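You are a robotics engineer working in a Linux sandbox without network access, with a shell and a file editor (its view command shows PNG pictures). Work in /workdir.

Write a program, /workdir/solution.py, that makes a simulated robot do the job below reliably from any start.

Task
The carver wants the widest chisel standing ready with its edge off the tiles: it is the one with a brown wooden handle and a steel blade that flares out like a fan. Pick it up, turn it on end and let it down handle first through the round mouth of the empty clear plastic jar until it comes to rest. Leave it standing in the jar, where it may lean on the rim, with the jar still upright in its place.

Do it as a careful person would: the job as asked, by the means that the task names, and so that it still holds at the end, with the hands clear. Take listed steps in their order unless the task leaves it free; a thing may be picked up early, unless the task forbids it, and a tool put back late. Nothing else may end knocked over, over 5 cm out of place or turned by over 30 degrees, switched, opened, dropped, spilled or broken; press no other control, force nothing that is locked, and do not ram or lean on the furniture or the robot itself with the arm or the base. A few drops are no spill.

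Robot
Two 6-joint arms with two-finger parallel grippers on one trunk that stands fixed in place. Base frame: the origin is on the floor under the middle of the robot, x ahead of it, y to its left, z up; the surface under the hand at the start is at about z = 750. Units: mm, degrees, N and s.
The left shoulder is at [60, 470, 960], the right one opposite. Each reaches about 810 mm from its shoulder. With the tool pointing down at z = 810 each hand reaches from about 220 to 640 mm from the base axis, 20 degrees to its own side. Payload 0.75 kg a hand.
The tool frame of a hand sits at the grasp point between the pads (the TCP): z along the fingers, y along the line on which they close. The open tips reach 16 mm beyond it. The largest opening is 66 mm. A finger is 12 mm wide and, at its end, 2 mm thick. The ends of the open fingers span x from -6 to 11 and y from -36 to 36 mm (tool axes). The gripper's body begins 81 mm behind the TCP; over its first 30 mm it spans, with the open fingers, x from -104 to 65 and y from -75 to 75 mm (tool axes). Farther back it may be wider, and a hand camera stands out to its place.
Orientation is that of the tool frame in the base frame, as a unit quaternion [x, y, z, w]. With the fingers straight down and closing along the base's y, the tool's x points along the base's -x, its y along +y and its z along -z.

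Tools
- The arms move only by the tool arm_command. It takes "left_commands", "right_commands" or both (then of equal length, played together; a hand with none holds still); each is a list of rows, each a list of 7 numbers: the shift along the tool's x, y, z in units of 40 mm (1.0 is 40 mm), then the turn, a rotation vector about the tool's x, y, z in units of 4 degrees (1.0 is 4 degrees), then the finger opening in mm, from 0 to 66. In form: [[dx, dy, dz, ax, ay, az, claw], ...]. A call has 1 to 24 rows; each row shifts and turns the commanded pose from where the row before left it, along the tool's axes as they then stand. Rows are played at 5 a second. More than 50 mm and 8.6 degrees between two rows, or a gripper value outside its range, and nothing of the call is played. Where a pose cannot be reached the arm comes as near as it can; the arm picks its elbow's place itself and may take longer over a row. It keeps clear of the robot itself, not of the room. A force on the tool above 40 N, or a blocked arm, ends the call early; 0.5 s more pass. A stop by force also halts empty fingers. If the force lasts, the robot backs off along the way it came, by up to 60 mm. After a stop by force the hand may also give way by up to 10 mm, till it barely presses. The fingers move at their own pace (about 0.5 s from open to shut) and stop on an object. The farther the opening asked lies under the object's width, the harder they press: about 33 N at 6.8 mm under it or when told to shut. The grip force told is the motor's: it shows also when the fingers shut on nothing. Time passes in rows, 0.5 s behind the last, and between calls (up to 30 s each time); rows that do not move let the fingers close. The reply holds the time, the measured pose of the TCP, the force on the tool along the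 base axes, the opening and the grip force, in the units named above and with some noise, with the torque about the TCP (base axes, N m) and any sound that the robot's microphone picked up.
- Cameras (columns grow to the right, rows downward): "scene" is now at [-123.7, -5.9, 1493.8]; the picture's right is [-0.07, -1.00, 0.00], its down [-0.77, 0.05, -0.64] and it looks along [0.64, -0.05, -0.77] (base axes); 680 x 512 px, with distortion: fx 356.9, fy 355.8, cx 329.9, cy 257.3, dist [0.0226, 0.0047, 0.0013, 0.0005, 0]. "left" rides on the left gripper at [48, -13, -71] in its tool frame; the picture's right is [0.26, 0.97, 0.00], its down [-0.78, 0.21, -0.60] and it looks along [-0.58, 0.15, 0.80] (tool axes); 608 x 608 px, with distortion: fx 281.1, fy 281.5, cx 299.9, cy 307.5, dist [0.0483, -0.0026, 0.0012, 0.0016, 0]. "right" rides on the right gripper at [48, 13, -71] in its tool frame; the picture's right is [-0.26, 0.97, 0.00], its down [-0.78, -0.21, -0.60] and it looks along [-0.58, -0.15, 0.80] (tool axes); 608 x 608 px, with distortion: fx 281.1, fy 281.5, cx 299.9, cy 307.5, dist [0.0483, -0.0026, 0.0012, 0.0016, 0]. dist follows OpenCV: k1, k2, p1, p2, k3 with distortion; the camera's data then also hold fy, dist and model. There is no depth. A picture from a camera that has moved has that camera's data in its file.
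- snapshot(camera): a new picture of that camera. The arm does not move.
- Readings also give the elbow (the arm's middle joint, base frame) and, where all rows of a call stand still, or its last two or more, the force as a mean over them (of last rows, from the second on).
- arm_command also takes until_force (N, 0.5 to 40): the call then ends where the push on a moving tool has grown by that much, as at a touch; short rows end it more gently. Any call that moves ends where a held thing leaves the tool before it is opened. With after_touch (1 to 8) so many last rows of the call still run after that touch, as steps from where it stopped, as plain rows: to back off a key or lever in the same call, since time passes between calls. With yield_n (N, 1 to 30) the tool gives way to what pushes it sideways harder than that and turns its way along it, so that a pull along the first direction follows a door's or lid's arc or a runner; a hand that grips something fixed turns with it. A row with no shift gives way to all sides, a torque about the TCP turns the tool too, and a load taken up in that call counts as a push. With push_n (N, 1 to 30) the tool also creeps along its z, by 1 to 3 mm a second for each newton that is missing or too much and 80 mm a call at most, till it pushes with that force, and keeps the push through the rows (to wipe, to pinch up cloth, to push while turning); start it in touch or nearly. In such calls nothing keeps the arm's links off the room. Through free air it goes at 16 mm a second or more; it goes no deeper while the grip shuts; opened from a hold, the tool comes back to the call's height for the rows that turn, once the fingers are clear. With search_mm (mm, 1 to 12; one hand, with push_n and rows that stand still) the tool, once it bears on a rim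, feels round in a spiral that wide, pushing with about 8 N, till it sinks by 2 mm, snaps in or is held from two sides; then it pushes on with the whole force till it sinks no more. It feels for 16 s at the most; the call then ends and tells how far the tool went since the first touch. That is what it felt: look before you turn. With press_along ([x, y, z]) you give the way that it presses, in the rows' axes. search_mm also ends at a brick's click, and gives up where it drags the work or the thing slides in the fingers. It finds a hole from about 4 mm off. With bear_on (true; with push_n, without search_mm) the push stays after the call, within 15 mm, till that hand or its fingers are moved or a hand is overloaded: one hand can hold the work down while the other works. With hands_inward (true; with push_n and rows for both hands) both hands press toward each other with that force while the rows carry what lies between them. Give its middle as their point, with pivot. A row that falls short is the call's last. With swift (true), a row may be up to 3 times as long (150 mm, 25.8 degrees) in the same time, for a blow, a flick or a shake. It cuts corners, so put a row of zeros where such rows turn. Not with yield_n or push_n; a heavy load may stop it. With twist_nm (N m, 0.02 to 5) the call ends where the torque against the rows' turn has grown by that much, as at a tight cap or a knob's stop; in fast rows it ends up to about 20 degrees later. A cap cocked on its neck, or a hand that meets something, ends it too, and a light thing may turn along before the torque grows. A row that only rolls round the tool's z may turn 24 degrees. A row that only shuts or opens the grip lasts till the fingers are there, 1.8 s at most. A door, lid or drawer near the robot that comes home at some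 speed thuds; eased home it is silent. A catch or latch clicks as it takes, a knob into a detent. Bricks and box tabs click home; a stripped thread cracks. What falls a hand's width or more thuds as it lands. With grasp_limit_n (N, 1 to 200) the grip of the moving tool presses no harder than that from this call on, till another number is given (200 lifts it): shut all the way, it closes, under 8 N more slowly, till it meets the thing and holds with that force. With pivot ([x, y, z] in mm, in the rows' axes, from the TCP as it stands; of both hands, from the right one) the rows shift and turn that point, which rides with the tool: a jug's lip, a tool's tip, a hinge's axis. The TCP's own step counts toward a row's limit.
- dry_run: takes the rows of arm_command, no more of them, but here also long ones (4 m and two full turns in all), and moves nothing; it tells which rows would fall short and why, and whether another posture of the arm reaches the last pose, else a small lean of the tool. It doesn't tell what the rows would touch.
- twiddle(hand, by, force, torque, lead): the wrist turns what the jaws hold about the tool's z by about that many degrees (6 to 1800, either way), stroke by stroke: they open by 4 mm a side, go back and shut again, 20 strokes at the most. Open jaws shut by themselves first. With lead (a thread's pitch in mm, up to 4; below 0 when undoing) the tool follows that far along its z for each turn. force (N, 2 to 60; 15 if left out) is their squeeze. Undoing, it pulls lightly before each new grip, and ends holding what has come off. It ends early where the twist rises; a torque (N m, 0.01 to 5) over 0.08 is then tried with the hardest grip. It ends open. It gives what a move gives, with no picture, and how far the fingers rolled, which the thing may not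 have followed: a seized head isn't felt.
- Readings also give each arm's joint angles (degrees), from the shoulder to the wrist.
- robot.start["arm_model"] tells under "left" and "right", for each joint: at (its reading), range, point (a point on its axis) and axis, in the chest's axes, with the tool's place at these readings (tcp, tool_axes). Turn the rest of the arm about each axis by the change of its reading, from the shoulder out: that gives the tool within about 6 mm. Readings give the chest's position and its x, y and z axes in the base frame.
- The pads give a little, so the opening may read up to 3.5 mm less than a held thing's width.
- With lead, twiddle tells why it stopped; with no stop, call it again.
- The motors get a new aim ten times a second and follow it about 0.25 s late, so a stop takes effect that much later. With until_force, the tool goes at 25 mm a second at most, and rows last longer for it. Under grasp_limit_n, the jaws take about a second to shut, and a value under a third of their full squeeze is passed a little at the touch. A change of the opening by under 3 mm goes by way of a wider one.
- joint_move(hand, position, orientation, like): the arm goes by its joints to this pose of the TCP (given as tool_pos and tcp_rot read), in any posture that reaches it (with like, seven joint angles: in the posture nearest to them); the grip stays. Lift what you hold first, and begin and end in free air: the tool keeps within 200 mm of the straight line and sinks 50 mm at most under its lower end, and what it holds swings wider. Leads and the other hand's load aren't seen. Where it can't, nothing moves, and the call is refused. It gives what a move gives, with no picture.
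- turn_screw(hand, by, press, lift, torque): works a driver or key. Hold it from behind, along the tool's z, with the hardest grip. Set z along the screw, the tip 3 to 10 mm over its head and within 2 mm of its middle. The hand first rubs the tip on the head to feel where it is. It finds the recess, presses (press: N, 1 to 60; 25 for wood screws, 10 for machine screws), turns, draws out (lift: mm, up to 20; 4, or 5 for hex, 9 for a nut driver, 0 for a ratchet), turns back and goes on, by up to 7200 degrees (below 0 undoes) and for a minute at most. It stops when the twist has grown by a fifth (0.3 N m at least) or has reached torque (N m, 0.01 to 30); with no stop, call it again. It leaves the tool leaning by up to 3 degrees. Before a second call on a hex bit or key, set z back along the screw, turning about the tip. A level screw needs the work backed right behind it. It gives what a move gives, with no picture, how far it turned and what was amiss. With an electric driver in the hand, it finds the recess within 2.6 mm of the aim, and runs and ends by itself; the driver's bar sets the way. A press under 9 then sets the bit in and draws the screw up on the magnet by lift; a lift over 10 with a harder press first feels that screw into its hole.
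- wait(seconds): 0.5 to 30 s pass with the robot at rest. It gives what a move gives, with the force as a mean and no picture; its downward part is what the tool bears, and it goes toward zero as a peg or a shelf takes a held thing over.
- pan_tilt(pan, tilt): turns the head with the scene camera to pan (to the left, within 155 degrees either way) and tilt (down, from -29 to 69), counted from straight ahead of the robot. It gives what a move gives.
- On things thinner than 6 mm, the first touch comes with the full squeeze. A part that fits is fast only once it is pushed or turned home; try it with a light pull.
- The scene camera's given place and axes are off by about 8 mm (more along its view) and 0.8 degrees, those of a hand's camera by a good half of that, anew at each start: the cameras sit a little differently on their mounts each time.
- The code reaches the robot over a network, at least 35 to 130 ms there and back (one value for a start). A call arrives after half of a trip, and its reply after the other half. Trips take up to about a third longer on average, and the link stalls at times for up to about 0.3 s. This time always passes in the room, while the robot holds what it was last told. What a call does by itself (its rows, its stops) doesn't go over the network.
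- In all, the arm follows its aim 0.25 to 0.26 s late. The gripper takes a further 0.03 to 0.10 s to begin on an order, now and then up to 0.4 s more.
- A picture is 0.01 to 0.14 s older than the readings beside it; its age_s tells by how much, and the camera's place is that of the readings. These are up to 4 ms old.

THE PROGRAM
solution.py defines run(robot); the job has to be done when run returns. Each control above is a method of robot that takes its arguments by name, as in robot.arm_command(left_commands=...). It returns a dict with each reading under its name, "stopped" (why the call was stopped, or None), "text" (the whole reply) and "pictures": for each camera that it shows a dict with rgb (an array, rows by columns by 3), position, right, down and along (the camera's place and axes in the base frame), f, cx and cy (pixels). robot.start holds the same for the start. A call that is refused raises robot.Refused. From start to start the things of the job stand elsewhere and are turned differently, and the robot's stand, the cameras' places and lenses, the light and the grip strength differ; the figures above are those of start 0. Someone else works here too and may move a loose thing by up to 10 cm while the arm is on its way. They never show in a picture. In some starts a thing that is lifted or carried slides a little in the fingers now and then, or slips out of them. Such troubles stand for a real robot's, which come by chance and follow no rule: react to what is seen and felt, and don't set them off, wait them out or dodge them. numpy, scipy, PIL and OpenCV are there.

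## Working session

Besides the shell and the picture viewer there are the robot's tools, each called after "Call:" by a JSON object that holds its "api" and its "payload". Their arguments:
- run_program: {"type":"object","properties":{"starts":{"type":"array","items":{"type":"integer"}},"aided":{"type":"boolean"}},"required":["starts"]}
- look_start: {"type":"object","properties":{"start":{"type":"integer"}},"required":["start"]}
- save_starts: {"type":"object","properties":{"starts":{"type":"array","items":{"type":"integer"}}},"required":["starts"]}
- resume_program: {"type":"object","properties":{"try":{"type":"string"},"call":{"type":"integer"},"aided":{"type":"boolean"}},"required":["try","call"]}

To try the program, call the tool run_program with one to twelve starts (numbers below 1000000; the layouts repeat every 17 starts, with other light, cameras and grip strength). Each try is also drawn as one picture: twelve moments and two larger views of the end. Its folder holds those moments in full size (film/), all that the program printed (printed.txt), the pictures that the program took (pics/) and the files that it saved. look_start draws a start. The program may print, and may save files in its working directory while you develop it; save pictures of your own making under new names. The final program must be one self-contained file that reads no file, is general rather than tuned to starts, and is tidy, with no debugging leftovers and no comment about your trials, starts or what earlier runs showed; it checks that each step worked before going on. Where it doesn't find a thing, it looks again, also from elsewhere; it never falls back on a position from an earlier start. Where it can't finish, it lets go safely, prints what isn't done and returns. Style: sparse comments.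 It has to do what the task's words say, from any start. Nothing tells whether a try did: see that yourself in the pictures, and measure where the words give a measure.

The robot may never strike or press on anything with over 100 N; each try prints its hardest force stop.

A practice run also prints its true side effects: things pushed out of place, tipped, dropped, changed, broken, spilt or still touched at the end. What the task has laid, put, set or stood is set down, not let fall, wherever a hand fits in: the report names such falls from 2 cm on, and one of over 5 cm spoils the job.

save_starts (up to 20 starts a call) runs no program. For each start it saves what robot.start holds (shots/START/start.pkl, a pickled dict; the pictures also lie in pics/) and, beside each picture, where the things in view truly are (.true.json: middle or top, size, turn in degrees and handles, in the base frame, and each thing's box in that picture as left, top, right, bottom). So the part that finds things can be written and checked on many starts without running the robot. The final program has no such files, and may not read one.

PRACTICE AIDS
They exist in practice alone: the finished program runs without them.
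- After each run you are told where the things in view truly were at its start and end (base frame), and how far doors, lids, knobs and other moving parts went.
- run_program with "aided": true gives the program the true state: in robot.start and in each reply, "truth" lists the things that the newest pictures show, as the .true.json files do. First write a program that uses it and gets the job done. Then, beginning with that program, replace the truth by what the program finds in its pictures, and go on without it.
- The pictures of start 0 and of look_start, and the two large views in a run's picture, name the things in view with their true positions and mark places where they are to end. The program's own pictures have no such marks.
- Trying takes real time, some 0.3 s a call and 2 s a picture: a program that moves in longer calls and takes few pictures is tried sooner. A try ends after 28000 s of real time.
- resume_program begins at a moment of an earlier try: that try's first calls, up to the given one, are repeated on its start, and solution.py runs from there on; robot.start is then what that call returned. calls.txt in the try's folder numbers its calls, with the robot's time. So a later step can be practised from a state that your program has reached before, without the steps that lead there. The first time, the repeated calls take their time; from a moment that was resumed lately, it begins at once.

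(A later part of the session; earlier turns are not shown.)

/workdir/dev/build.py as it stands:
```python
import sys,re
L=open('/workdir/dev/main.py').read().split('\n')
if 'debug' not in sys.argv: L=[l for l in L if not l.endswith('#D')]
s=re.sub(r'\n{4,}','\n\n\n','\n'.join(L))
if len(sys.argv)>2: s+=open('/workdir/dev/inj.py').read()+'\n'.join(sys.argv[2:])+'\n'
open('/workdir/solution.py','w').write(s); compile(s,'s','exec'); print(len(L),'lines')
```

Call:
{"api": "run_program", "payload": {"starts": [680,683,687,690,686,682], "aided": true}}

```text
start 680: the program ran to its end; ended at 257 s after 103 calls; force stops 0; side effects: none; picture: runs/027_start680/film.png
truly, at the start (base frame, mm): extra wide flat chisel middle [356.0, 253.0, 759.0], turned -6.0 degrees; plastic jar top [380.0, -18.0, 753.0], turned -90.0 degrees; plastic jar middle [380.0, -18.0, 797.0], turned -90.0 degrees; glue bottle middle [320.0, -268.0, 799.0], turned -90.0 degrees; marking scriber middle [506.0, 163.0, 759.0], turned 98.0 degrees; rough prop block middle [689.0, 386.0, 772.0], turned -149.0 degrees
truly, at the end (base frame, mm): extra wide flat chisel middle [378.0, -17.0, 843.0], turned -75.0 degrees; plastic jar top [380.0, -18.0, 753.0], turned -90.0 degrees; glue bottle middle [320.0, -268.0, 799.0], turned -90.0 degrees; handpiece rest middle [560.0, -400.0, 765.0], turned -90.0 degrees; large whetstone middle [580.0, -630.0, 764.0], turned -10.0 degrees; whetstone soaking trough middle [560.0, -725.0, 777.0], turned 0.0 degrees
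truly, parts that move: collet ring turns from 0 (shut) to 60 (open) degrees: -0 at the start, -0 to -0 on the way, -0 at the end; power switch turns from -14 (shut) to 14 (open) degrees: -14 at the start, -14 to -14 on the way, -14 at the end; direction switch slides from 0 (shut) to 16 (open) mm: 0 at the start, 0 to 0 on the way, 0 at the end; speed dial turns from 0 (shut) to 270 (open) degrees: 0 at the start, 0 to 0 on the way, 0 at the end
inject drop_jar
Setback: the chisel slipped out of the fingers
The chisel stands in the jar.

start 683: the program ran to its end; ended at 201 s after 90 calls; force stops 0; side effects: none; picture: runs/027_start683/film.png
truly, at the start (base frame, mm): extra wide flat chisel middle [290.0, 134.0, 759.0], turned -118.0 degrees; plastic jar middle [430.0, 42.0, 797.0], turned -90.0 degrees; glue bottle middle [370.0, -208.0, 799.0], turned -90.0 degrees; marking scriber middle [556.0, 213.0, 759.0], turned 98.0 degrees; rotary handpiece middle [726.0, 231.0, 763.0], turned 126.0 degrees; rough prop block middle [739.0, 436.0, 772.0], turned -149.0 degrees; collet ring middle [726.0, 231.0, 763.0], turned to -0.0 degrees (shut 0.0, open 60.0); handpiece cord middle [659.0, -129.0, 753.0]; rough prop block middle [709.0, 599.0, 772.0], turned -143.0 degrees
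truly, at the end (base frame, mm): extra wide flat chisel middle [430.0, 44.0, 843.0], turned -78.0 degrees; plastic jar top [430.0, 42.0, 753.0], turned -90.0 degrees; glue bottle middle [370.0, -208.0, 799.0], turned -90.0 degrees; large whetstone middle [630.0, -580.0, 764.0], turned -10.0 degrees; whetstone soaking trough middle [610.0, -675.0, 777.0], turned 0.0 degrees
truly, parts that move: collet ring turns from 0 (shut) to 60 (open) degrees: -0 at the start, -0 to -0 on the way, -0 at the end
inject jar_late
The chisel stands in the jar.

start 687: the program ran to its end; ended at 304 s after 146 calls; force stops 0; side effects: none; picture: runs/027_start687/film.png
truly, at the start (base frame, mm): extra wide flat chisel middle [402.0, 121.0, 759.0], turned -168.0 degrees; plastic jar top [416.0, -100.0, 753.0], turned -90.0 degrees; plastic jar middle [416.0, -100.0, 797.0], turned -90.0 degrees; glue bottle middle [356.0, -350.0, 799.0], turned -90.0 degrees; marking scriber middle [606.0, 213.0, 759.0], turned 98.0 degrees
truly, at the end (base frame, mm): extra wide flat chisel middle [415.0, -100.0, 843.0], turned -124.0 degrees; plastic jar top [416.0, -100.0, 753.0], turned -90.0 degrees; glue bottle middle [356.0, -350.0, 799.0], turned -90.0 degrees
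truly, parts that move: collet ring turns from 0 (shut) to 60 (open) degrees: -0 at the start, -0 to -0 on the way, -0 at the end; power switch turns from -14 (shut) to 14 (open) degrees: -14 at the start, -14 to -14 on the way, -14 at the end
inject lay_late
Setback: injected
The chisel stands in the jar.

start 690: the program ran to its end; ended at 229 s after 101 calls; force stops 0; side effects: none; picture: runs/027_start690/film.png
truly, at the start (base frame, mm): extra wide flat chisel middle [263.0, 64.0, 759.0], turned 100.0 degrees; plastic jar top [430.0, -176.0, 753.0], turned -90.0 degrees; plastic jar middle [430.0, -176.0, 797.0], turned -90.0 degrees; glue bottle middle [370.0, -426.0, 799.0], turned -90.0 degrees; marking scriber middle [556.0, 213.0, 759.0], turned 98.0 degrees; handpiece rest middle [610.0, -350.0, 765.0], turned -90.0 degrees; handpiece cord middle [659.0, -129.0, 753.0]; pale stick offcut middle [736.0, -108.0, 756.0], turned -68.0 degrees
truly, at the end (base frame, mm): extra wide flat chisel middle [429.0, -176.0, 843.0], turned 174.0 degrees; plastic jar top [430.0, -176.0, 753.0], turned -90.0 degrees; glue bottle middle [370.0, -426.0, 799.0], turned -90.0 degrees; large whetstone middle [630.0, -580.0, 764.0], turned -10.0 degrees
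truly, parts that move: power switch turns from -14 (shut) to 14 (open) degrees: -14 at the start, -14 to -14 on the way, -14 at the end; direction switch slides from 0 (shut) to 16 (open) mm: 0 at the start, 0 to 0 on the way, 0 at the end; collet ring turns from 0 (shut) to 60 (open) degrees: -0 at the start, -0 to -0 on the way, -0 at the end
inject drop_travel
Setback: the chisel slipped out of the fingers
The chisel stands in the jar.

start 686: the program ran to its end; ended at 165 s after 74 calls; force stops 0; side effects: none; picture: runs/027_start686/film.png
truly, at the start (base frame, mm): extra wide flat chisel middle [377.0, 176.0, 759.0], turned 92.0 degrees; plastic jar top [380.0, -149.0, 753.0], turned -90.0 degrees; plastic jar middle [380.0, -149.0, 797.0], turned -90.0 degrees; glue bottle middle [320.0, -399.0, 799.0], turned -90.0 degrees; marking scriber middle [506.0, 213.0, 759.0], turned 98.0 degrees; handpiece cord middle [609.0, -129.0, 753.0]; handpiece rest middle [560.0, -350.0, 765.0], turned -90.0 degrees
truly, at the end (base frame, mm): extra wide flat chisel middle [383.0, -147.0, 843.0], turned -56.0 degrees; plastic jar top [380.0, -149.0, 753.0], turned -90.0 degrees; glue bottle middle [320.0, -399.0, 799.0], turned -90.0 degrees; large whetstone middle [580.0, -580.0, 764.0], turned -10.0 degrees; whetstone soaking trough middle [560.0, -675.0, 777.0], turned 0.0 degrees; handpiece rest middle [560.0, -350.0, 765.0], turned -90.0 degrees
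truly, parts that move: collet ring turns from 0 (shut) to 60 (open) degrees: -0 at the start, -0 to -0 on the way, -0 at the end; power switch turns from -14 (shut) to 14 (open) degrees: -14 at the start, -14 to -14 on the way, -14 at the end; direction switch slides from 0 (shut) to 16 (open) mm: 0 at the start, 0 to 0 on the way, 0 at the end
inject jar_far
The chisel stands in the jar.

start 682: the program ran to its end; ended at 148 s after 66 calls; force stops 0; side effects: none; picture: runs/027_start682/film.png
truly, at the start (base frame, mm): extra wide flat chisel middle [253.0, 47.0, 759.0], turned -96.0 degrees; plastic jar top [430.0, -42.0, 753.0], turned -90.0 degrees; plastic jar middle [430.0, -42.0, 797.0], turned -90.0 degrees; glue bottle middle [370.0, -292.0, 799.0], turned -90.0 degrees; marking scriber middle [556.0, 213.0, 759.0], turned 98.0 degrees; handpiece cord middle [659.0, -129.0, 753.0]; handpiece rest middle [610.0, -350.0, 765.0], turned -90.0 degrees; pale stick offcut middle [736.0, -108.0, 756.0], turned -68.0 degrees; rotary handpiece middle [726.0, 231.0, 763.0], turned 126.0 degrees; collet ring middle [726.0, 231.0, 763.0], turned to -0.0 degrees (shut 0.0, open 60.0)
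truly, at the end (base frame, mm): extra wide flat chisel middle [433.0, -39.0, 843.0], turned -172.0 degrees; plastic jar top [430.0, -42.0, 753.0], turned -90.0 degrees; glue bottle middle [370.0, -292.0, 799.0], turned -90.0 degrees; large whetstone middle [630.0, -580.0, 764.0], turned -10.0 degrees; whetstone soaking trough middle [610.0, -675.0, 777.0], turned 0.0 degrees
truly, parts that move: collet ring turns from 0 (shut) to 60 (open) degrees: -0 at the start, -0 to -0 on the way, -0 at the end; direction switch slides from 0 (shut) to 16 (open) mm: 0 at the start, 0 to 0 on the way, 0 at the end; power switch turns from -14 (shut) to 14 (open) degrees: -14 at the start, -14 to -14 on the way, -14 at the end
inject chisel_late
The chisel stands in the jar.
```

```bash
cd /workdir/dev; python build.py; cd ..; awk 'length>120' solution.py | wc -l; grep -nE "#D|dbg|note\(|LOG|pickle|open\(|truth|inj" solution.py; python -m pyflakes solution.py 2>&1 | head; grep -n "#" solution.py | cut -c1-150; md5sum solution.py; cp solution.py dev/final_v8.py; sed -n '/^class Job/,$p' solution.py | sed -n '95,125p;165,215p'
```

```text
947 lines
0
python3.13: No module named pyflakes
10:TABLE, AXIS_Z, FLOOR, RIM = 750., 759.5, 753., 844.  # heights: tiles, lying chisel's axis, jar's floor and rim
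11:LENGTH, GRIP_AT = 177., 97.  # along the chisel, from its butt
12:TIP = np.array([2.6, 0, 16])  # between the fingertips, in the tool's frame
51:# ---- Pictures ----
133:# ---- Outlines of the chisel, the jar and the fingers ----
343:# ---- Kinematics and planning ----
354:PLATFORM_X, PLATFORM_Z = 176., 833.  # the front edge of the deck that carries the arms
356:STYLES = list(itertools.product(PITCHES, (0, 8, -8, 15, -15, 26, -26), (0, 6, -6, 15, -15)))  # pitch, roll, skew
357:DETOUR = 45  # the cost of laying the chisel down and taking it anew
531:# ---- Motion ----
656:# ---- The job ----
716:                drift += .8 * shift  # A camera that misplaces the chisel misplaces the jar alike.
5a079301895c8a1b1b686d929f892c3d  solution.py
            if abs(off @ self.chisel.along) < 3.5 and off[2] > 0:
                break
            arm.shift(np.r_[off[:2], 0])
            off = self.chisel.point(GRIP_AT) - arm.p - arm.R @ TIP
        pitch = pitch_of(self.chisel.seen_from(arm.p, arm.R))
        arm.grip(0)
        if not 14 < arm.width < 21:
            raise Setback('the fingers did not close on the handle')
        arm.holding, self.held = True, nominal_hold(pitch)
        arm.shift(UP * 50, 10)
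        self.check_hold(arm.look(), roll=15)
        arm.shift(UP * (900 - arm.p[2]))

    def check_hold(self, view, roll=5):
        """Follows the chisel in the fingers; a slide is believed only if it explains the picture clearly better."""
        arm = self.arm
        before = self.held.moved(arm.p, arm.R)
        near = before.fitted(view, [1, 1, .5, 4, 1.5, .7], tries=3, pale=.4, prior=.005)
        slid = [Chisel(before.point(s), before.axes) for s in ((0, -16, 16) if near.score < .3 else (0,))]
        spread = [3, 1.2, 2, roll, 12, 1.5]
        far = max((c.fitted(view, spread, (8, 4, 2, .8), tries=8, pale=.4, prior=.005) for c in slid),
                  key=lambda c: c.score)
        self.held = (far if far.score > near.score + .06 else near).seen_from(arm.p, arm.R)

    def lay_down(self):
        arm = self.arm
        if self.held.moved(arm.p, arm.R).butt[2] < RIM + 20:
            arm.rise(RIM + 30 - self.held.moved(arm.p, arm.R).butt[2])
        chisel, style = resting_pose(arm.side, self.held, self.mouth, self.overview, arm.p)
        R = grasp_pose(chisel, style)[1]
        p = chisel.point(GRIP_AT) - R @ self.held.point(GRIP_AT)
        if score < .55:
            arm.travel(np.array([330, -400 * SIDES[arm.side], 960.]), about_y(170), self.held)
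            mouth, score = find_jar(self.scene())
        if score < .5:
            raise Setback('the jar was not found')
        return mouth

    def line_up(self, heading):
        """Centres the butt just over the mouth; False if the jar is no longer seen there."""
        arm = self.arm
        for height in (40, 18, 18, 18):
            R = upright_turn(self.held, heading)
            arm.go(over_jar(self.held, R, self.mouth, height), R)
            view = arm.look()
            self.check_hold(view)
            mouth, score = fit_jar(view, self.mouth, [5, 5, 3])
            off = norm((over_jar(self.held, arm.R, mouth, 0) - arm.p)[:2])
            if score < .23:
                return False
            self.mouth = mouth
            if height < 20 and off < 6:
                break
        return off < 10

    def check_butt(self, height):
        """The butt has to be seen within the circle of the mouth, and no higher than that above it."""
        arm = self.arm
        self.check_hold(arm.look())
        butt = self.held.moved(arm.p, arm.R).butt - self.mouth
        if norm(butt[:2]) > 30 or butt[2] > height:
            raise Setback('the handle did not go down into the jar')

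    def stand_in_jar(self):
        arm = self.arm
        if not any(self.line_up(self.reach_jar()) for _ in range(3)):
            raise Setback('the chisel could not be lined up with the jar')
        R = arm.R
        arm.follow([(over_jar(self.held, R, self.mouth, -20), R)], 10, rest=1)
        if arm.support > 16:
            raise Setback('the handle met the rim')
        self.check_butt(25)
        for height in (-50, -70):
            arm.follow([(over_jar(self.held, R, self.mouth, height), R)], 10)
        arm.touch_down(over_jar(self.held, R, self.mouth, FLOOR - RIM), 22)
        self.check_butt(FLOOR - RIM + 25)
        self.let_go()

    def sees_it_standing(self):
        """Looks into the jar from where the hand is, and then from a little higher and aside."""
        arm = self.arm
        for way in (0 * UP, UP * 35 + arm.R[:, 1] * 25 * SIDES[arm.side]):
```

Call:
{"api": "run_program", "payload": {"starts": [901000,901001,901002,901003,901004,901005,901006,901007,901008,901009,901010,901011]}}

```text
start 901000: the program ran to its end; ended at 210 s after 76 calls; force stops 0; side effects: none; picture: runs/028_start901000/film.png
truly, at the start (base frame, mm): extra wide flat chisel middle [356.0, 253.0, 759.0], turned -6.0 degrees; plastic jar top [380.0, -18.0, 753.0], turned -90.0 degrees; plastic jar middle [380.0, -18.0, 797.0], turned -90.0 degrees; glue bottle middle [320.0, -268.0, 799.0], turned -90.0 degrees; marking scriber middle [506.0, 163.0, 759.0], turned 98.0 degrees; rough prop block middle [659.0, 549.0, 772.0], turned -143.0 degrees; rough prop block middle [689.0, 386.0, 772.0], turned -149.0 degrees; handpiece cord middle [609.0, -179.0, 753.0]; rotary handpiece middle [676.0, 181.0, 763.0], turned 126.0 degrees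; pale stick offcut middle [686.0, -158.0, 756.0], turned -68.0 degrees; collet ring middle [676.0, 181.0, 763.0], turned to -0.0 degrees (shut 0.0, open 60.0); wooden mallet middle [580.0, 744.0, 768.0], turned -119.0 degrees
truly, at the end (base frame, mm): extra wide flat chisel middle [383.0, -20.0, 843.0], turned -108.0 degrees; plastic jar top [380.0, -18.0, 753.0], turned -90.0 degrees; glue bottle middle [320.0, -268.0, 799.0], turned -90.0 degrees; handpiece rest middle [560.0, -400.0, 765.0], turned -90.0 degrees; large whetstone middle [580.0, -630.0, 764.0], turned -10.0 degrees; whetstone soaking trough middle [560.0, -725.0, 777.0], turned 0.0 degrees
truly, parts that move: collet ring turns from 0 (shut) to 60 (open) degrees: -0 at the start, -0 to -0 on the way, -0 at the end
The chisel stands in the jar.

start 901001: the program ran to its end; ended at 219 s after 71 calls; force stops 0; side effects: none; picture: runs/028_start901001/film.png
truly, at the start (base frame, mm): extra wide flat chisel middle [372.0, 330.0, 759.0], turned 139.0 degrees; plastic jar top [480.0, -12.0, 753.0], turned -90.0 degrees; plastic jar middle [480.0, -12.0, 797.0], turned -90.0 degrees; glue bottle middle [420.0, -262.0, 799.0], turned -90.0 degrees; marking scriber middle [606.0, 213.0, 759.0], turned 98.0 degrees
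truly, at the end (base frame, mm): extra wide flat chisel middle [480.0, -13.0, 843.0], turned -160.0 degrees; plastic jar top [480.0, -13.0, 753.0], turned -90.0 degrees; glue bottle middle [420.0, -262.0, 799.0], turned -90.0 degrees
truly, parts that move: collet ring turns from 0 (shut) to 60 (open) degrees: -0 at the start, -0 to -0 on the way, -0 at the end
The chisel stands in the jar.

start 901002: the program ran to its end; ended at 187 s after 63 calls; force stops 0; side effects: none; picture: runs/028_start901002/film.png
truly, at the start (base frame, mm): extra wide flat chisel middle [253.0, 47.0, 759.0], turned -96.0 degrees; plastic jar top [430.0, -42.0, 753.0], turned -90.0 degrees; marking scriber middle [556.0, 213.0, 759.0], turned 98.0 degrees; plastic jar middle [430.0, -42.0, 797.0], turned -90.0 degrees; glue bottle middle [370.0, -292.0, 799.0], turned -90.0 degrees; rotary handpiece middle [726.0, 231.0, 763.0], turned 126.0 degrees; collet ring middle [726.0, 231.0, 763.0], turned to -0.0 degrees (shut 0.0, open 60.0)
truly, at the end (base frame, mm): extra wide flat chisel middle [434.0, -40.0, 843.0], turned -123.0 degrees; plastic jar top [430.0, -42.0, 753.0], turned -90.0 degrees; glue bottle middle [370.0, -292.0, 799.0], turned -90.0 degrees; large whetstone middle [630.0, -580.0, 764.0], turned -10.0 degrees; whetstone soaking trough middle [610.0, -675.0, 777.0], turned 0.0 degrees
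truly, parts that move: collet ring turns from 0 (shut) to 60 (open) degrees: -0 at the start, -0 to -0 on the way, -0 at the end; direction switch slides from 0 (shut) to 16 (open) mm: 0 at the start, 0 to 0 on the way, 0 at the end; power switch turns from -14 (shut) to 14 (open) degrees: -14 at the start, -14 to -14 on the way, -14 at the end
The chisel stands in the jar.

start 901003: the program ran to its end; ended at 199 s after 73 calls; force stops 0; side effects: none; picture: runs/028_start901003/film.png
truly, at the start (base frame, mm): extra wide flat chisel middle [290.0, 134.0, 759.0], turned -118.0 degrees; plastic jar top [430.0, 42.0, 753.0], turned -90.0 degrees; plastic jar middle [430.0, 42.0, 797.0], turned -90.0 degrees; glue bottle middle [370.0, -208.0, 799.0], turned -90.0 degrees; marking scriber middle [556.0, 213.0, 759.0], turned 98.0 degrees; handpiece cord middle [659.0, -129.0, 753.0]; rough prop block middle [739.0, 436.0, 772.0], turned -149.0 degrees; rotary handpiece middle [726.0, 231.0, 763.0], turned 126.0 degrees; collet ring middle [726.0, 231.0, 763.0], turned to -0.0 degrees (shut 0.0, open 60.0); pale stick offcut middle [736.0, -108.0, 756.0], turned -68.0 degrees
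truly, at the end (base frame, mm): extra wide flat chisel middle [429.0, 42.0, 843.0], turned -69.0 degrees; plastic jar top [430.0, 42.0, 753.0], turned -90.0 degrees; glue bottle middle [370.0, -208.0, 799.0], turned -90.0 degrees; large whetstone middle [630.0, -580.0, 764.0], turned -10.0 degrees; whetstone soaking trough middle [610.0, -675.0, 777.0], turned 0.0 degrees
truly, parts that move: collet ring turns from 0 (shut) to 60 (open) degrees: -0 at the start, -0 to -0 on the way, -0 at the end
The chisel stands in the jar.

start 901004: the program ran to its end; ended at 194 s after 73 calls; force stops 0; side effects: none; picture: runs/028_start901004/film.png
truly, at the start (base frame, mm): extra wide flat chisel middle [318.0, -112.0, 759.0], turned 179.0 degrees; plastic jar top [430.0, -349.0, 753.0], turned -90.0 degrees; plastic jar middle [430.0, -349.0, 797.0], turned -90.0 degrees; glue bottle middle [370.0, -599.0, 799.0], turned -90.0 degrees; marking scriber middle [556.0, 163.0, 759.0], turned 98.0 degrees; handpiece rest middle [610.0, -400.0, 765.0], turned -90.0 degrees; handpiece cord middle [659.0, -179.0, 753.0]
truly, at the end (base frame, mm): extra wide flat chisel middle [436.0, -363.0, 843.0], turned -101.0 degrees; plastic jar top [431.0, -347.0, 753.0], turned -91.0 degrees; glue bottle middle [370.0, -599.0, 799.0], turned -90.0 degrees; plastic jar middle [431.0, -347.0, 797.0], turned -91.0 degrees; handpiece rest middle [610.0, -400.0, 765.0], turned -90.0 degrees
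truly, parts that move: power switch turns from -14 (shut) to 14 (open) degrees: -14 at the start, -14 to -14 on the way, -14 at the end; speed dial turns from 0 (shut) to 270 (open) degrees: 0 at the start, 0 to 0 on the way, 0 at the end
The chisel stands in the jar.

start 901005: the program ran to its end; ended at 207 s after 80 calls; force stops 0; side effects: none; picture: runs/028_start901005/film.png
truly, at the start (base frame, mm): extra wide flat chisel middle [379.0, 10.0, 759.0], turned 12.0 degrees; plastic jar top [377.0, -100.0, 753.0], turned -90.0 degrees; plastic jar middle [377.0, -100.0, 797.0], turned -90.0 degrees; glue bottle middle [317.0, -350.0, 799.0], turned -90.0 degrees; marking scriber middle [606.0, 213.0, 759.0], turned 98.0 degrees
truly, at the end (base frame, mm): extra wide flat chisel middle [375.0, -98.0, 843.0], turned -42.0 degrees; glue bottle middle [317.0, -350.0, 799.0], turned -90.0 degrees
truly, parts that move: collet ring turns from 0 (shut) to 60 (open) degrees: -0 at the start, -0 to -0 on the way, -0 at the end
The chisel stands in the jar.

start 901006: the program ran to its end; ended at 198 s after 74 calls; force stops 0; side effects: none; picture: runs/028_start901006/film.png
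truly, at the start (base frame, mm): extra wide flat chisel middle [377.0, 176.0, 759.0], turned 92.0 degrees; plastic jar top [380.0, -149.0, 753.0], turned -90.0 degrees; marking scriber middle [506.0, 213.0, 759.0], turned 98.0 degrees; plastic jar middle [380.0, -149.0, 797.0], turned -90.0 degrees; rotary handpiece middle [676.0, 231.0, 763.0], turned 126.0 degrees; glue bottle middle [320.0, -399.0, 799.0], turned -90.0 degrees; collet ring middle [676.0, 231.0, 763.0], turned to -0.0 degrees (shut 0.0, open 60.0); handpiece cord middle [609.0, -129.0, 753.0]; handpiece rest middle [560.0, -350.0, 765.0], turned -90.0 degrees
truly, at the end (base frame, mm): extra wide flat chisel middle [383.0, -147.0, 843.0], turned -42.0 degrees; plastic jar top [380.0, -149.0, 753.0], turned -90.0 degrees; glue bottle middle [320.0, -399.0, 799.0], turned -90.0 degrees; large whetstone middle [580.0, -580.0, 764.0], turned -10.0 degrees; whetstone soaking trough middle [560.0, -675.0, 777.0], turned 0.0 degrees; handpiece rest middle [560.0, -350.0, 765.0], turned -90.0 degrees
truly, parts that move: collet ring turns from 0 (shut) to 60 (open) degrees: -0 at the start, -0 to -0 on the way, -0 at the end; power switch turns from -14 (shut) to 14 (open) degrees: -14 at the start, -14 to -14 on the way, -14 at the end; direction switch slides from 0 (shut) to 16 (open) mm: 0 at the start, 0 to 0 on the way, 0 at the end
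The chisel stands in the jar.

start 901007: the program ran to its end; ended at 190 s after 67 calls; force stops 0; side effects: none; picture: runs/028_start901007/film.png
truly, at the start (base frame, mm): extra wide flat chisel middle [402.0, 121.0, 759.0], turned -168.0 degrees; plastic jar middle [416.0, -100.0, 797.0], turned -90.0 degrees; marking scriber middle [606.0, 213.0, 759.0], turned 98.0 degrees; glue bottle middle [356.0, -350.0, 799.0], turned -90.0 degrees; rotary handpiece middle [776.0, 231.0, 763.0], turned 126.0 degrees; collet ring middle [776.0, 231.0, 763.0], turned to -0.0 degrees (shut 0.0, open 60.0)
truly, at the end (base frame, mm): extra wide flat chisel middle [412.0, -102.0, 843.0], turned -83.0 degrees; plastic jar top [416.0, -100.0, 753.0], turned -90.0 degrees; glue bottle middle [356.0, -350.0, 799.0], turned -90.0 degrees
truly, parts that move: collet ring turns from 0 (shut) to 60 (open) degrees: -0 at the start, -0 to -0 on the way, -0 at the end
The chisel stands in the jar.

start 901008: the program ran to its end; ended at 176 s after 62 calls; force stops 0; side effects: none; picture: runs/028_start901008/film.png
truly, at the start (base frame, mm): extra wide flat chisel middle [303.0, 300.0, 759.0], turned 144.0 degrees; plastic jar top [380.0, 117.0, 753.0], turned -90.0 degrees; plastic jar middle [380.0, 117.0, 797.0], turned -90.0 degrees; glue bottle middle [320.0, -133.0, 799.0], turned -90.0 degrees; marking scriber middle [506.0, 263.0, 759.0], turned 98.0 degrees; rough prop block middle [689.0, 486.0, 772.0], turned -149.0 degrees; handpiece cord middle [609.0, -79.0, 753.0]; rough prop block middle [659.0, 649.0, 772.0], turned -143.0 degrees; rotary handpiece middle [676.0, 281.0, 763.0], turned 126.0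 degrees; collet ring middle [676.0, 281.0, 763.0], turned to -0.0 degrees (shut 0.0, open 60.0); pale stick offcut middle [686.0, -58.0, 756.0], turned -68.0 degrees
truly, at the end (base frame, mm): extra wide flat chisel middle [381.0, 93.0, 841.0], turned -72.0 degrees; plastic jar top [380.0, 117.0, 753.0], turned -90.0 degrees; whetstone soaking trough middle [560.0, -625.0, 777.0], turned 0.0 degrees; large whetstone middle [580.0, -530.0, 764.0], turned -10.0 degrees
truly, parts that move: collet ring turns from 0 (shut) to 60 (open) degrees: -0 at the start, -0 to -0 on the way, -0 at the end
The chisel stands in the jar.

start 901009: the program ran to its end; ended at 191 s after 67 calls; force stops 0; side effects: none; picture: runs/028_start901009/film.png
truly, at the start (base frame, mm): extra wide flat chisel middle [371.0, 88.0, 759.0], turned 63.0 degrees; plastic jar top [336.0, -100.0, 753.0], turned -90.0 degrees; plastic jar middle [336.0, -100.0, 797.0], turned -90.0 degrees; glue bottle middle [276.0, -350.0, 799.0], turned -90.0 degrees; marking scriber middle [506.0, 213.0, 759.0], turned 98.0 degrees; handpiece cord middle [609.0, -129.0, 753.0]; handpiece rest middle [560.0, -350.0, 765.0], turned -90.0 degrees
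truly, at the end (base frame, mm): extra wide flat chisel middle [336.0, -103.0, 843.0], turned -78.0 degrees; plastic jar top [336.0, -100.0, 753.0], turned -90.0 degrees; glue bottle middle [276.0, -350.0, 799.0], turned -90.0 degrees; large whetstone middle [580.0, -580.0, 764.0], turned -10.0 degrees; whetstone soaking trough middle [560.0, -675.0, 777.0], turned 0.0 degrees; handpiece rest middle [560.0, -350.0, 765.0], turned -90.0 degrees
truly, parts that move: collet ring turns from 0 (shut) to 60 (open) degrees: -0 at the start, -0 to -0 on the way, -0 at the end
The chisel stands in the jar.

start 901010: the program ran to its end; ended at 201 s after 66 calls; force stops 0; side effects: none; picture: runs/028_start901010/film.png
truly, at the start (base frame, mm): extra wide flat chisel middle [263.0, 64.0, 759.0], turned 100.0 degrees; plastic jar top [430.0, -176.0, 753.0], turned -90.0 degrees; glue bottle middle [370.0, -426.0, 799.0], turned -90.0 degrees; plastic jar middle [430.0, -176.0, 797.0], turned -90.0 degrees; handpiece rest middle [610.0, -350.0, 765.0], turned -90.0 degrees; marking scriber middle [556.0, 213.0, 759.0], turned 98.0 degrees; handpiece cord middle [659.0, -129.0, 753.0]; power switch middle [787.0, -316.0, 842.0], turned to -14.0 degrees (shut -14.0, open 14.0); direction switch middle [786.0, -368.0, 845.0], slid to 0.0 (shut 0.0, open 16.0); large whetstone middle [630.0, -580.0, 764.0], turned -10.0 degrees
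truly, at the end (base frame, mm): extra wide flat chisel middle [430.0, -177.0, 843.0], turned -148.0 degrees; plastic jar top [430.0, -176.0, 753.0], turned -90.0 degrees; glue bottle middle [370.0, -426.0, 799.0], turned -90.0 degrees; large whetstone middle [630.0, -580.0, 764.0], turned -10.0 degrees
truly, parts that move: power switch turns from -14 (shut) to 14 (open) degrees: -14 at the start, -14 to -14 on the way, -14 at the end; direction switch slides from 0 (shut) to 16 (open) mm: 0 at the start, 0 to 0 on the way, 0 at the end; collet ring turns from 0 (shut) to 60 (open) degrees: -0 at the start, -0 to -0 on the way, -0 at the end
The chisel stands in the jar.

start 901011: the program ran to its end; ended at 259 s after 80 calls; force stops 0; side effects: none; picture: runs/028_start901011/film.png
truly, at the start (base frame, mm): extra wide flat chisel middle [249.0, 86.0, 759.0], turned -82.0 degrees; plastic jar top [380.0, -37.0, 753.0], turned -90.0 degrees; marking scriber middle [506.0, 213.0, 759.0], turned 98.0 degrees; plastic jar middle [380.0, -37.0, 797.0], turned -90.0 degrees; glue bottle middle [320.0, -287.0, 799.0], turned -90.0 degrees; rotary handpiece middle [676.0, 231.0, 763.0], turned 126.0 degrees; collet ring middle [676.0, 231.0, 763.0], turned to -0.0 degrees (shut 0.0, open 60.0); handpiece cord middle [609.0, -129.0, 753.0]
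truly, at the end (base frame, mm): extra wide flat chisel middle [386.0, -41.0, 843.0], turned -87.0 degrees; plastic jar top [382.0, -36.0, 753.0], turned -90.0 degrees; glue bottle middle [320.0, -287.0, 799.0], turned -90.0 degrees; large whetstone middle [580.0, -580.0, 764.0], turned -10.0 degrees; whetstone soaking trough middle [560.0, -675.0, 777.0], turned 0.0 degrees; handpiece rest middle [560.0, -350.0, 765.0], turned -90.0 degrees
truly, parts that move: collet ring turns from 0 (shut) to 60 (open) degrees: -0 at the start, -0 to -0 on the way, -0 at the end; power switch turns from -14 (shut) to 14 (open) degrees: -14 at the start, -14 to -14 on the way, -14 at the end
The chisel stands in the jar.
```

View /workdir/runs/028_start901008/film.png

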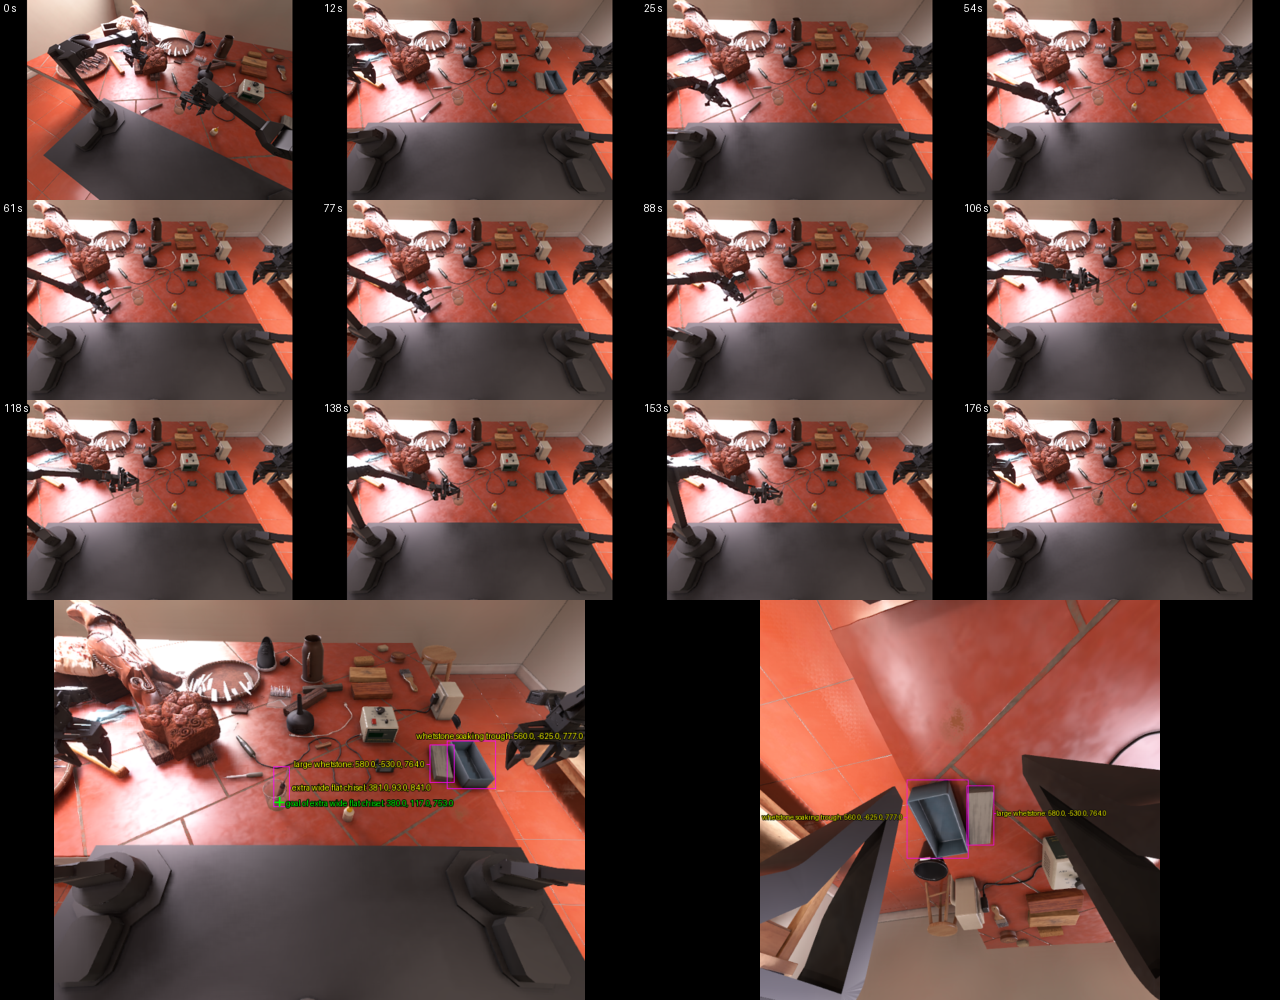

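Call:
{"api": "run_program", "payload": {"starts": [901012,901013,901014,901015,901016,901021,901022,901028,901030,901031,901039,901019]}}

```text
start 901012: the program ran to its end; ended at 172 s after 66 calls; force stops 0; side effects: none; picture: runs/029_start901012/film.png
truly, at the start (base frame, mm): extra wide flat chisel middle [317.0, 145.0, 759.0], turned 129.0 degrees; plastic jar top [380.0, -116.0, 753.0], turned -90.0 degrees; plastic jar middle [380.0, -116.0, 797.0], turned -90.0 degrees; marking scriber middle [506.0, 163.0, 759.0], turned 98.0 degrees; handpiece cord middle [609.0, -179.0, 753.0]; glue bottle middle [320.0, -366.0, 799.0], turned -90.0 degrees; rotary handpiece middle [676.0, 181.0, 763.0], turned 126.0 degrees; collet ring middle [676.0, 181.0, 763.0], turned to -0.0 degrees (shut 0.0, open 60.0); pale stick offcut middle [686.0, -158.0, 756.0], turned -68.0 degrees; handpiece rest middle [560.0, -400.0, 765.0], turned -90.0 degrees; rough prop block middle [689.0, 386.0, 772.0], turned -149.0 degrees; small lead plug middle [755.0, -18.0, 753.0], turned 82.0 degrees; power switch middle [737.0, -366.0, 842.0], turned to -14.0 degrees (shut -14.0, open 14.0)
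truly, at the end (base frame, mm): extra wide flat chisel middle [378.0, -140.0, 841.0], turned -88.0 degrees; plastic jar top [380.0, -116.0, 753.0], turned -90.0 degrees; glue bottle middle [320.0, -366.0, 799.0], turned -90.0 degrees; handpiece rest middle [560.0, -400.0, 765.0], turned -90.0 degrees; large whetstone middle [580.0, -630.0, 764.0], turned -10.0 degrees; whetstone soaking trough middle [560.0, -725.0, 777.0], turned 0.0 degrees
truly, parts that move: collet ring turns from 0 (shut) to 60 (open) degrees: -0 at the start, -0 to -0 on the way, -0 at the end; power switch turns from -14 (shut) to 14 (open) degrees: -14 at the start, -14 to -14 on the way, -14 at the end
The chisel stands in the jar.

start 901013: the program ran to its end; ended at 169 s after 68 calls; force stops 0; side effects: none; picture: runs/029_start901013/film.png
truly, at the start (base frame, mm): extra wide flat chisel middle [450.0, -6.0, 759.0], turned -87.0 degrees; plastic jar top [430.0, -216.0, 753.0], turned -90.0 degrees; plastic jar middle [430.0, -216.0, 797.0], turned -90.0 degrees; glue bottle middle [370.0, -466.0, 799.0], turned -90.0 degrees; marking scriber middle [556.0, 213.0, 759.0], turned 98.0 degrees; handpiece rest middle [610.0, -350.0, 765.0], turned -90.0 degrees; handpiece cord middle [659.0, -129.0, 753.0]
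truly, at the end (base frame, mm): extra wide flat chisel middle [433.0, -210.0, 843.0], turned 146.0 degrees; plastic jar top [431.0, -216.0, 753.0], turned -90.0 degrees; glue bottle middle [370.0, -466.0, 799.0], turned -90.0 degrees; plastic jar middle [431.0, -216.0, 797.0], turned -90.0 degrees; large whetstone middle [630.0, -580.0, 764.0], turned -10.0 degrees; whetstone soaking trough middle [610.0, -675.0, 777.0], turned 0.0 degrees
truly, parts that move: power switch turns from -14 (shut) to 14 (open) degrees: -14 at the start, -14 to -14 on the way, -14 at the end; collet ring turns from 0 (shut) to 60 (open) degrees: -0 at the start, -0 to -0 on the way, -0 at the end; direction switch slides from 0 (shut) to 16 (open) mm: 0 at the start, 0 to 0 on the way, 0 at the end
The chisel stands in the jar.

start 901014: the program ran to its end; ended at 183 s after 73 calls; force stops 0; side effects: none; picture: runs/029_start901014/film.png
truly, at the start (base frame, mm): extra wide flat chisel middle [238.0, 287.0, 759.0], turned -110.0 degrees; plastic jar top [380.0, 149.0, 753.0], turned -90.0 degrees; plastic jar middle [380.0, 149.0, 797.0], turned -90.0 degrees; glue bottle middle [320.0, -101.0, 799.0], turned -90.0 degrees; marking scriber middle [506.0, 263.0, 759.0], turned 98.0 degrees; handpiece cord middle [609.0, -79.0, 753.0]; rough prop block middle [689.0, 486.0, 772.0], turned -149.0 degrees; rotary handpiece middle [676.0, 281.0, 763.0], turned 126.0 degrees; collet ring middle [676.0, 281.0, 763.0], turned to -0.0 degrees (shut 0.0, open 60.0)
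truly, at the end (base frame, mm): extra wide flat chisel middle [381.0, 156.0, 843.0], turned -77.0 degrees; whetstone soaking trough middle [560.0, -625.0, 777.0], turned 0.0 degrees; large whetstone middle [580.0, -530.0, 764.0], turned -10.0 degrees
truly, parts that move: collet ring turns from 0 (shut) to 60 (open) degrees: -0 at the start, -0 to -0 on the way, -0 at the end
The chisel stands in the jar.

start 901015: the program ran to its end; ended at 205 s after 82 calls; force stops 0; side effects: none; picture: runs/029_start901015/film.png
truly, at the start (base frame, mm): extra wide flat chisel middle [348.0, -61.0, 759.0], turned 171.0 degrees; plastic jar top [430.0, -337.0, 753.0], turned -90.0 degrees; plastic jar middle [430.0, -337.0, 797.0], turned -90.0 degrees; marking scriber middle [556.0, 163.0, 759.0], turned 98.0 degrees; glue bottle middle [370.0, -587.0, 799.0], turned -90.0 degrees; handpiece rest middle [610.0, -400.0, 765.0], turned -90.0 degrees; handpiece cord middle [659.0, -179.0, 753.0]; large whetstone middle [630.0, -630.0, 764.0], turned -10.0 degrees; rotary handpiece middle [726.0, 181.0, 763.0], turned 126.0 degrees
truly, at the end (base frame, mm): extra wide flat chisel middle [426.0, -338.0, 843.0], turned -127.0 degrees; glue bottle middle [370.0, -587.0, 799.0], turned -90.0 degrees; plastic jar middle [430.0, -337.0, 797.0], turned -90.0 degrees; handpiece rest middle [610.0, -400.0, 765.0], turned -90.0 degrees
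truly, parts that move: power switch turns from -14 (shut) to 14 (open) degrees: -14 at the start, -14 to -14 on the way, -14 at the end; speed dial turns from 0 (shut) to 270 (open) degrees: 0 at the start, 0 to 0 on the way, 0 at the end
The chisel stands in the jar.

start 901016: the program ran to its end; ended at 189 s after 70 calls; force stops 0; side effects: none; picture: runs/029_start901016/film.png
truly, at the start (base frame, mm): extra wide flat chisel middle [419.0, 27.0, 759.0], turned 163.0 degrees; plastic jar top [480.0, -69.0, 753.0], turned -90.0 degrees; plastic jar middle [480.0, -69.0, 797.0], turned -90.0 degrees; glue bottle middle [420.0, -319.0, 799.0], turned -90.0 degrees
truly, at the end (base frame, mm): extra wide flat chisel middle [482.0, -71.0, 843.0], turned -48.0 degrees; plastic jar top [480.0, -69.0, 753.0], turned -90.0 degrees; glue bottle middle [420.0, -319.0, 799.0], turned -90.0 degrees
truly, parts that move: collet ring turns from 0 (shut) to 60 (open) degrees: -0 at the start, -0 to -0 on the way, -0 at the end
The chisel stands in the jar.

start 901021: the program ran to its end; ended at 193 s after 72 calls; force stops 0; side effects: none; picture: runs/029_start901021/film.png
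truly, at the start (base frame, mm): extra wide flat chisel middle [318.0, -112.0, 759.0], turned 179.0 degrees; plastic jar top [430.0, -349.0, 753.0], turned -90.0 degrees; plastic jar middle [430.0, -349.0, 797.0], turned -90.0 degrees; marking scriber middle [556.0, 163.0, 759.0], turned 98.0 degrees; glue bottle middle [370.0, -599.0, 799.0], turned -90.0 degrees; handpiece cord middle [659.0, -179.0, 753.0]
truly, at the end (base frame, mm): extra wide flat chisel middle [433.0, -356.0, 843.0], turned -130.0 degrees; plastic jar top [430.0, -349.0, 753.0], turned -90.0 degrees; glue bottle middle [370.0, -599.0, 799.0], turned -90.0 degrees; plastic jar middle [430.0, -349.0, 797.0], turned -90.0 degrees; handpiece rest middle [610.0, -400.0, 765.0], turned -90.0 degrees
truly, parts that move: power switch turns from -14 (shut) to 14 (open) degrees: -14 at the start, -14 to -14 on the way, -14 at the end; speed dial turns from 0 (shut) to 270 (open) degrees: 0 at the start, 0 to 0 on the way, 0 at the end
The chisel stands in the jar.

start 901022: the program ran to its end; ended at 194 s after 75 calls; force stops 0; side effects: none; picture: runs/029_start901022/film.png
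truly, at the start (base frame, mm): extra wide flat chisel middle [379.0, 10.0, 759.0], turned 12.0 degrees; plastic jar top [377.0, -100.0, 753.0], turned -90.0 degrees; glue bottle middle [317.0, -350.0, 799.0], turned -90.0 degrees; plastic jar middle [377.0, -100.0, 797.0], turned -90.0 degrees; marking scriber middle [606.0, 213.0, 759.0], turned 98.0 degrees; handpiece rest middle [660.0, -350.0, 765.0], turned -90.0 degrees
truly, at the end (base frame, mm): extra wide flat chisel middle [379.0, -98.0, 843.0], turned -59.0 degrees; plastic jar top [377.0, -99.0, 753.0], turned -89.0 degrees; glue bottle middle [317.0, -350.0, 799.0], turned -90.0 degrees
truly, parts that move: collet ring turns from 0 (shut) to 60 (open) degrees: -0 at the start, -0 to -0 on the way, -0 at the end
The chisel stands in the jar.

start 901028: the program ran to its end; ended at 198 s after 77 calls; force stops 0; side effects: none; picture: runs/029_start901028/film.png
truly, at the start (base frame, mm): extra wide flat chisel middle [249.0, 86.0, 759.0], turned -82.0 degrees; plastic jar top [380.0, -37.0, 753.0], turned -90.0 degrees; marking scriber middle [506.0, 213.0, 759.0], turned 98.0 degrees; plastic jar middle [380.0, -37.0, 797.0], turned -90.0 degrees; rotary handpiece middle [676.0, 231.0, 763.0], turned 126.0 degrees; collet ring middle [676.0, 231.0, 763.0], turned to -0.0 degrees (shut 0.0, open 60.0); glue bottle middle [320.0, -287.0, 799.0], turned -90.0 degrees; rough prop block middle [689.0, 436.0, 772.0], turned -149.0 degrees; handpiece cord middle [609.0, -129.0, 753.0]; small lead plug middle [755.0, 32.0, 753.0], turned 82.0 degrees
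truly, at the end (base frame, mm): extra wide flat chisel middle [364.0, -17.0, 841.0], turned 131.0 degrees; glue bottle middle [320.0, -287.0, 799.0], turned -90.0 degrees; large whetstone middle [580.0, -580.0, 764.0], turned -10.0 degrees; whetstone soaking trough middle [560.0, -675.0, 777.0], turned 0.0 degrees; handpiece rest middle [560.0, -350.0, 765.0], turned -90.0 degrees
truly, parts that move: collet ring turns from 0 (shut) to 60 (open) degrees: -0 at the start, -0 to -0 on the way, -0 at the end; power switch turns from -14 (shut) to 14 (open) degrees: -14 at the start, -14 to -14 on the way, -14 at the end; direction switch slides from 0 (shut) to 16 (open) mm: 0 at the start, 0 to 0 on the way, 0 at the end
The chisel stands in the jar.

start 901030: the program ran to its end; ended at 182 s after 73 calls; force stops 0; side effects: none; picture: runs/029_start901030/film.png
truly, at the start (base frame, mm): extra wide flat chisel middle [450.0, -7.0, 759.0], turned -87.0 degrees; plastic jar top [430.0, -216.0, 753.0], turned -90.0 degrees; plastic jar middle [430.0, -216.0, 797.0], turned -90.0 degrees; glue bottle middle [370.0, -466.0, 799.0], turned -90.0 degrees; handpiece rest middle [610.0, -350.0, 765.0], turned -90.0 degrees; marking scriber middle [556.0, 213.0, 759.0], turned 98.0 degrees; direction switch middle [786.0, -368.0, 845.0], slid to 0.0 (shut 0.0, open 16.0); power switch middle [787.0, -316.0, 842.0], turned to -14.0 degrees (shut -14.0, open 14.0); large whetstone middle [630.0, -580.0, 764.0], turned -10.0 degrees; handpiece cord middle [659.0, -129.0, 753.0]; speed dial middle [849.0, -350.0, 853.0], turned to 0.0 degrees (shut 0.0, open 270.0); whetstone soaking trough middle [610.0, -675.0, 777.0], turned 0.0 degrees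; motor control box middle [830.0, -350.0, 794.0], turned -90.0 degrees
truly, at the end (base frame, mm): extra wide flat chisel middle [426.0, -211.0, 843.0], turned 150.0 degrees; plastic jar top [430.0, -216.0, 753.0], turned -90.0 degrees; glue bottle middle [370.0, -466.0, 799.0], turned -90.0 degrees; plastic jar middle [430.0, -216.0, 797.0], turned -90.0 degrees; large whetstone middle [630.0, -580.0, 764.0], turned -10.0 degrees; whetstone soaking trough middle [610.0, -675.0, 777.0], turned 0.0 degrees
truly, parts that move: direction switch slides from 0 (shut) to 16 (open) mm: 0 at the start, 0 to 0 on the way, 0 at the end; power switch turns from -14 (shut) to 14 (open) degrees: -14 at the start, -14 to -14 on the way, -14 at the end; speed dial turns from 0 (shut) to 270 (open) degrees: 0 at the start, 0 to 0 on the way, 0 at the end; collet ring turns from 0 (shut) to 60 (open) degrees: -0 at the start, -0 to -0 on the way, -0 at the end
The chisel stands in the jar.

start 901031: the program ran to its end; ended at 184 s after 72 calls; force stops 0; side effects: none; picture: runs/029_start901031/film.png
truly, at the start (base frame, mm): extra wide flat chisel middle [238.0, 287.0, 759.0], turned -110.0 degrees; plastic jar top [380.0, 149.0, 753.0], turned -90.0 degrees; plastic jar middle [380.0, 149.0, 797.0], turned -90.0 degrees; glue bottle middle [320.0, -101.0, 799.0], turned -90.0 degrees; marking scriber middle [506.0, 263.0, 759.0], turned 98.0 degrees; handpiece cord middle [609.0, -79.0, 753.0]; rough prop block middle [689.0, 486.0, 772.0], turned -149.0 degrees; rotary handpiece middle [676.0, 281.0, 763.0], turned 126.0 degrees; collet ring middle [676.0, 281.0, 763.0], turned to -0.0 degrees (shut 0.0, open 60.0); rough prop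 block middle [659.0, 649.0, 772.0], turned -143.0 degrees
truly, at the end (base frame, mm): extra wide flat chisel middle [379.0, 156.0, 843.0], turned 27.0 degrees; plastic jar top [380.0, 149.0, 753.0], turned -90.0 degrees; whetstone soaking trough middle [560.0, -625.0, 777.0], turned 0.0 degrees; large whetstone middle [580.0, -530.0, 764.0], turned -10.0 degrees
truly, parts that move: collet ring turns from 0 (shut) to 60 (open) degrees: -0 at the start, -0 to -0 on the way, -0 at the end
The chisel stands in the jar.

start 901039: the program ran to its end; ended at 192 s after 81 calls; force stops 0; side effects: none; picture: runs/029_start901039/film.png
truly, at the start (base frame, mm): extra wide flat chisel middle [379.0, 10.0, 759.0], turned 12.0 degrees; plastic jar top [377.0, -100.0, 753.0], turned -90.0 degrees; glue bottle middle [317.0, -350.0, 799.0], turned -90.0 degrees; plastic jar middle [377.0, -100.0, 797.0], turned -90.0 degrees; marking scriber middle [606.0, 213.0, 759.0], turned 98.0 degrees; handpiece rest middle [660.0, -350.0, 765.0], turned -90.0 degrees; rotary handpiece middle [776.0, 231.0, 763.0], turned 126.0 degrees; handpiece cord middle [709.0, -129.0, 753.0]; collet ring middle [776.0, 231.0, 763.0], turned to -0.0 degrees (shut 0.0, open 60.0)
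truly, at the end (base frame, mm): extra wide flat chisel middle [379.0, -96.0, 843.0], turned -49.0 degrees; glue bottle middle [317.0, -350.0, 799.0], turned -90.0 degrees
truly, parts that move: collet ring turns from 0 (shut) to 60 (open) degrees: -0 at the start, -0 to -0 on the way, -0 at the end
The chisel stands in the jar.

start 901019: the program ran to its end; ended at 196 s after 85 calls; force stops 0; side effects: none; picture: runs/029_start901019/film.png
truly, at the start (base frame, mm): extra wide flat chisel middle [253.0, 47.0, 759.0], turned -96.0 degrees; plastic jar top [430.0, -42.0, 753.0], turned -90.0 degrees; plastic jar middle [430.0, -42.0, 797.0], turned -90.0 degrees; glue bottle middle [370.0, -292.0, 799.0], turned -90.0 degrees; marking scriber middle [556.0, 213.0, 759.0], turned 98.0 degrees; handpiece cord middle [659.0, -129.0, 753.0]; handpiece rest middle [610.0, -350.0, 765.0], turned -90.0 degrees
truly, at the end (base frame, mm): extra wide flat chisel middle [430.0, -47.0, 843.0], turned -136.0 degrees; plastic jar top [430.0, -42.0, 753.0], turned -90.0 degrees; glue bottle middle [370.0, -292.0, 799.0], turned -90.0 degrees; large whetstone middle [630.0, -580.0, 764.0], turned -10.0 degrees; whetstone soaking trough middle [610.0, -675.0, 777.0], turned 0.0 degrees
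truly, parts that move: collet ring turns from 0 (shut) to 60 (open) degrees: -0 at the start, -0 to -0 on the way, -0 at the end; power switch turns from -14 (shut) to 14 (open) degrees: -14 at the start, -14 to -14 on the way, -14 at the end
The chisel stands in the jar.
```

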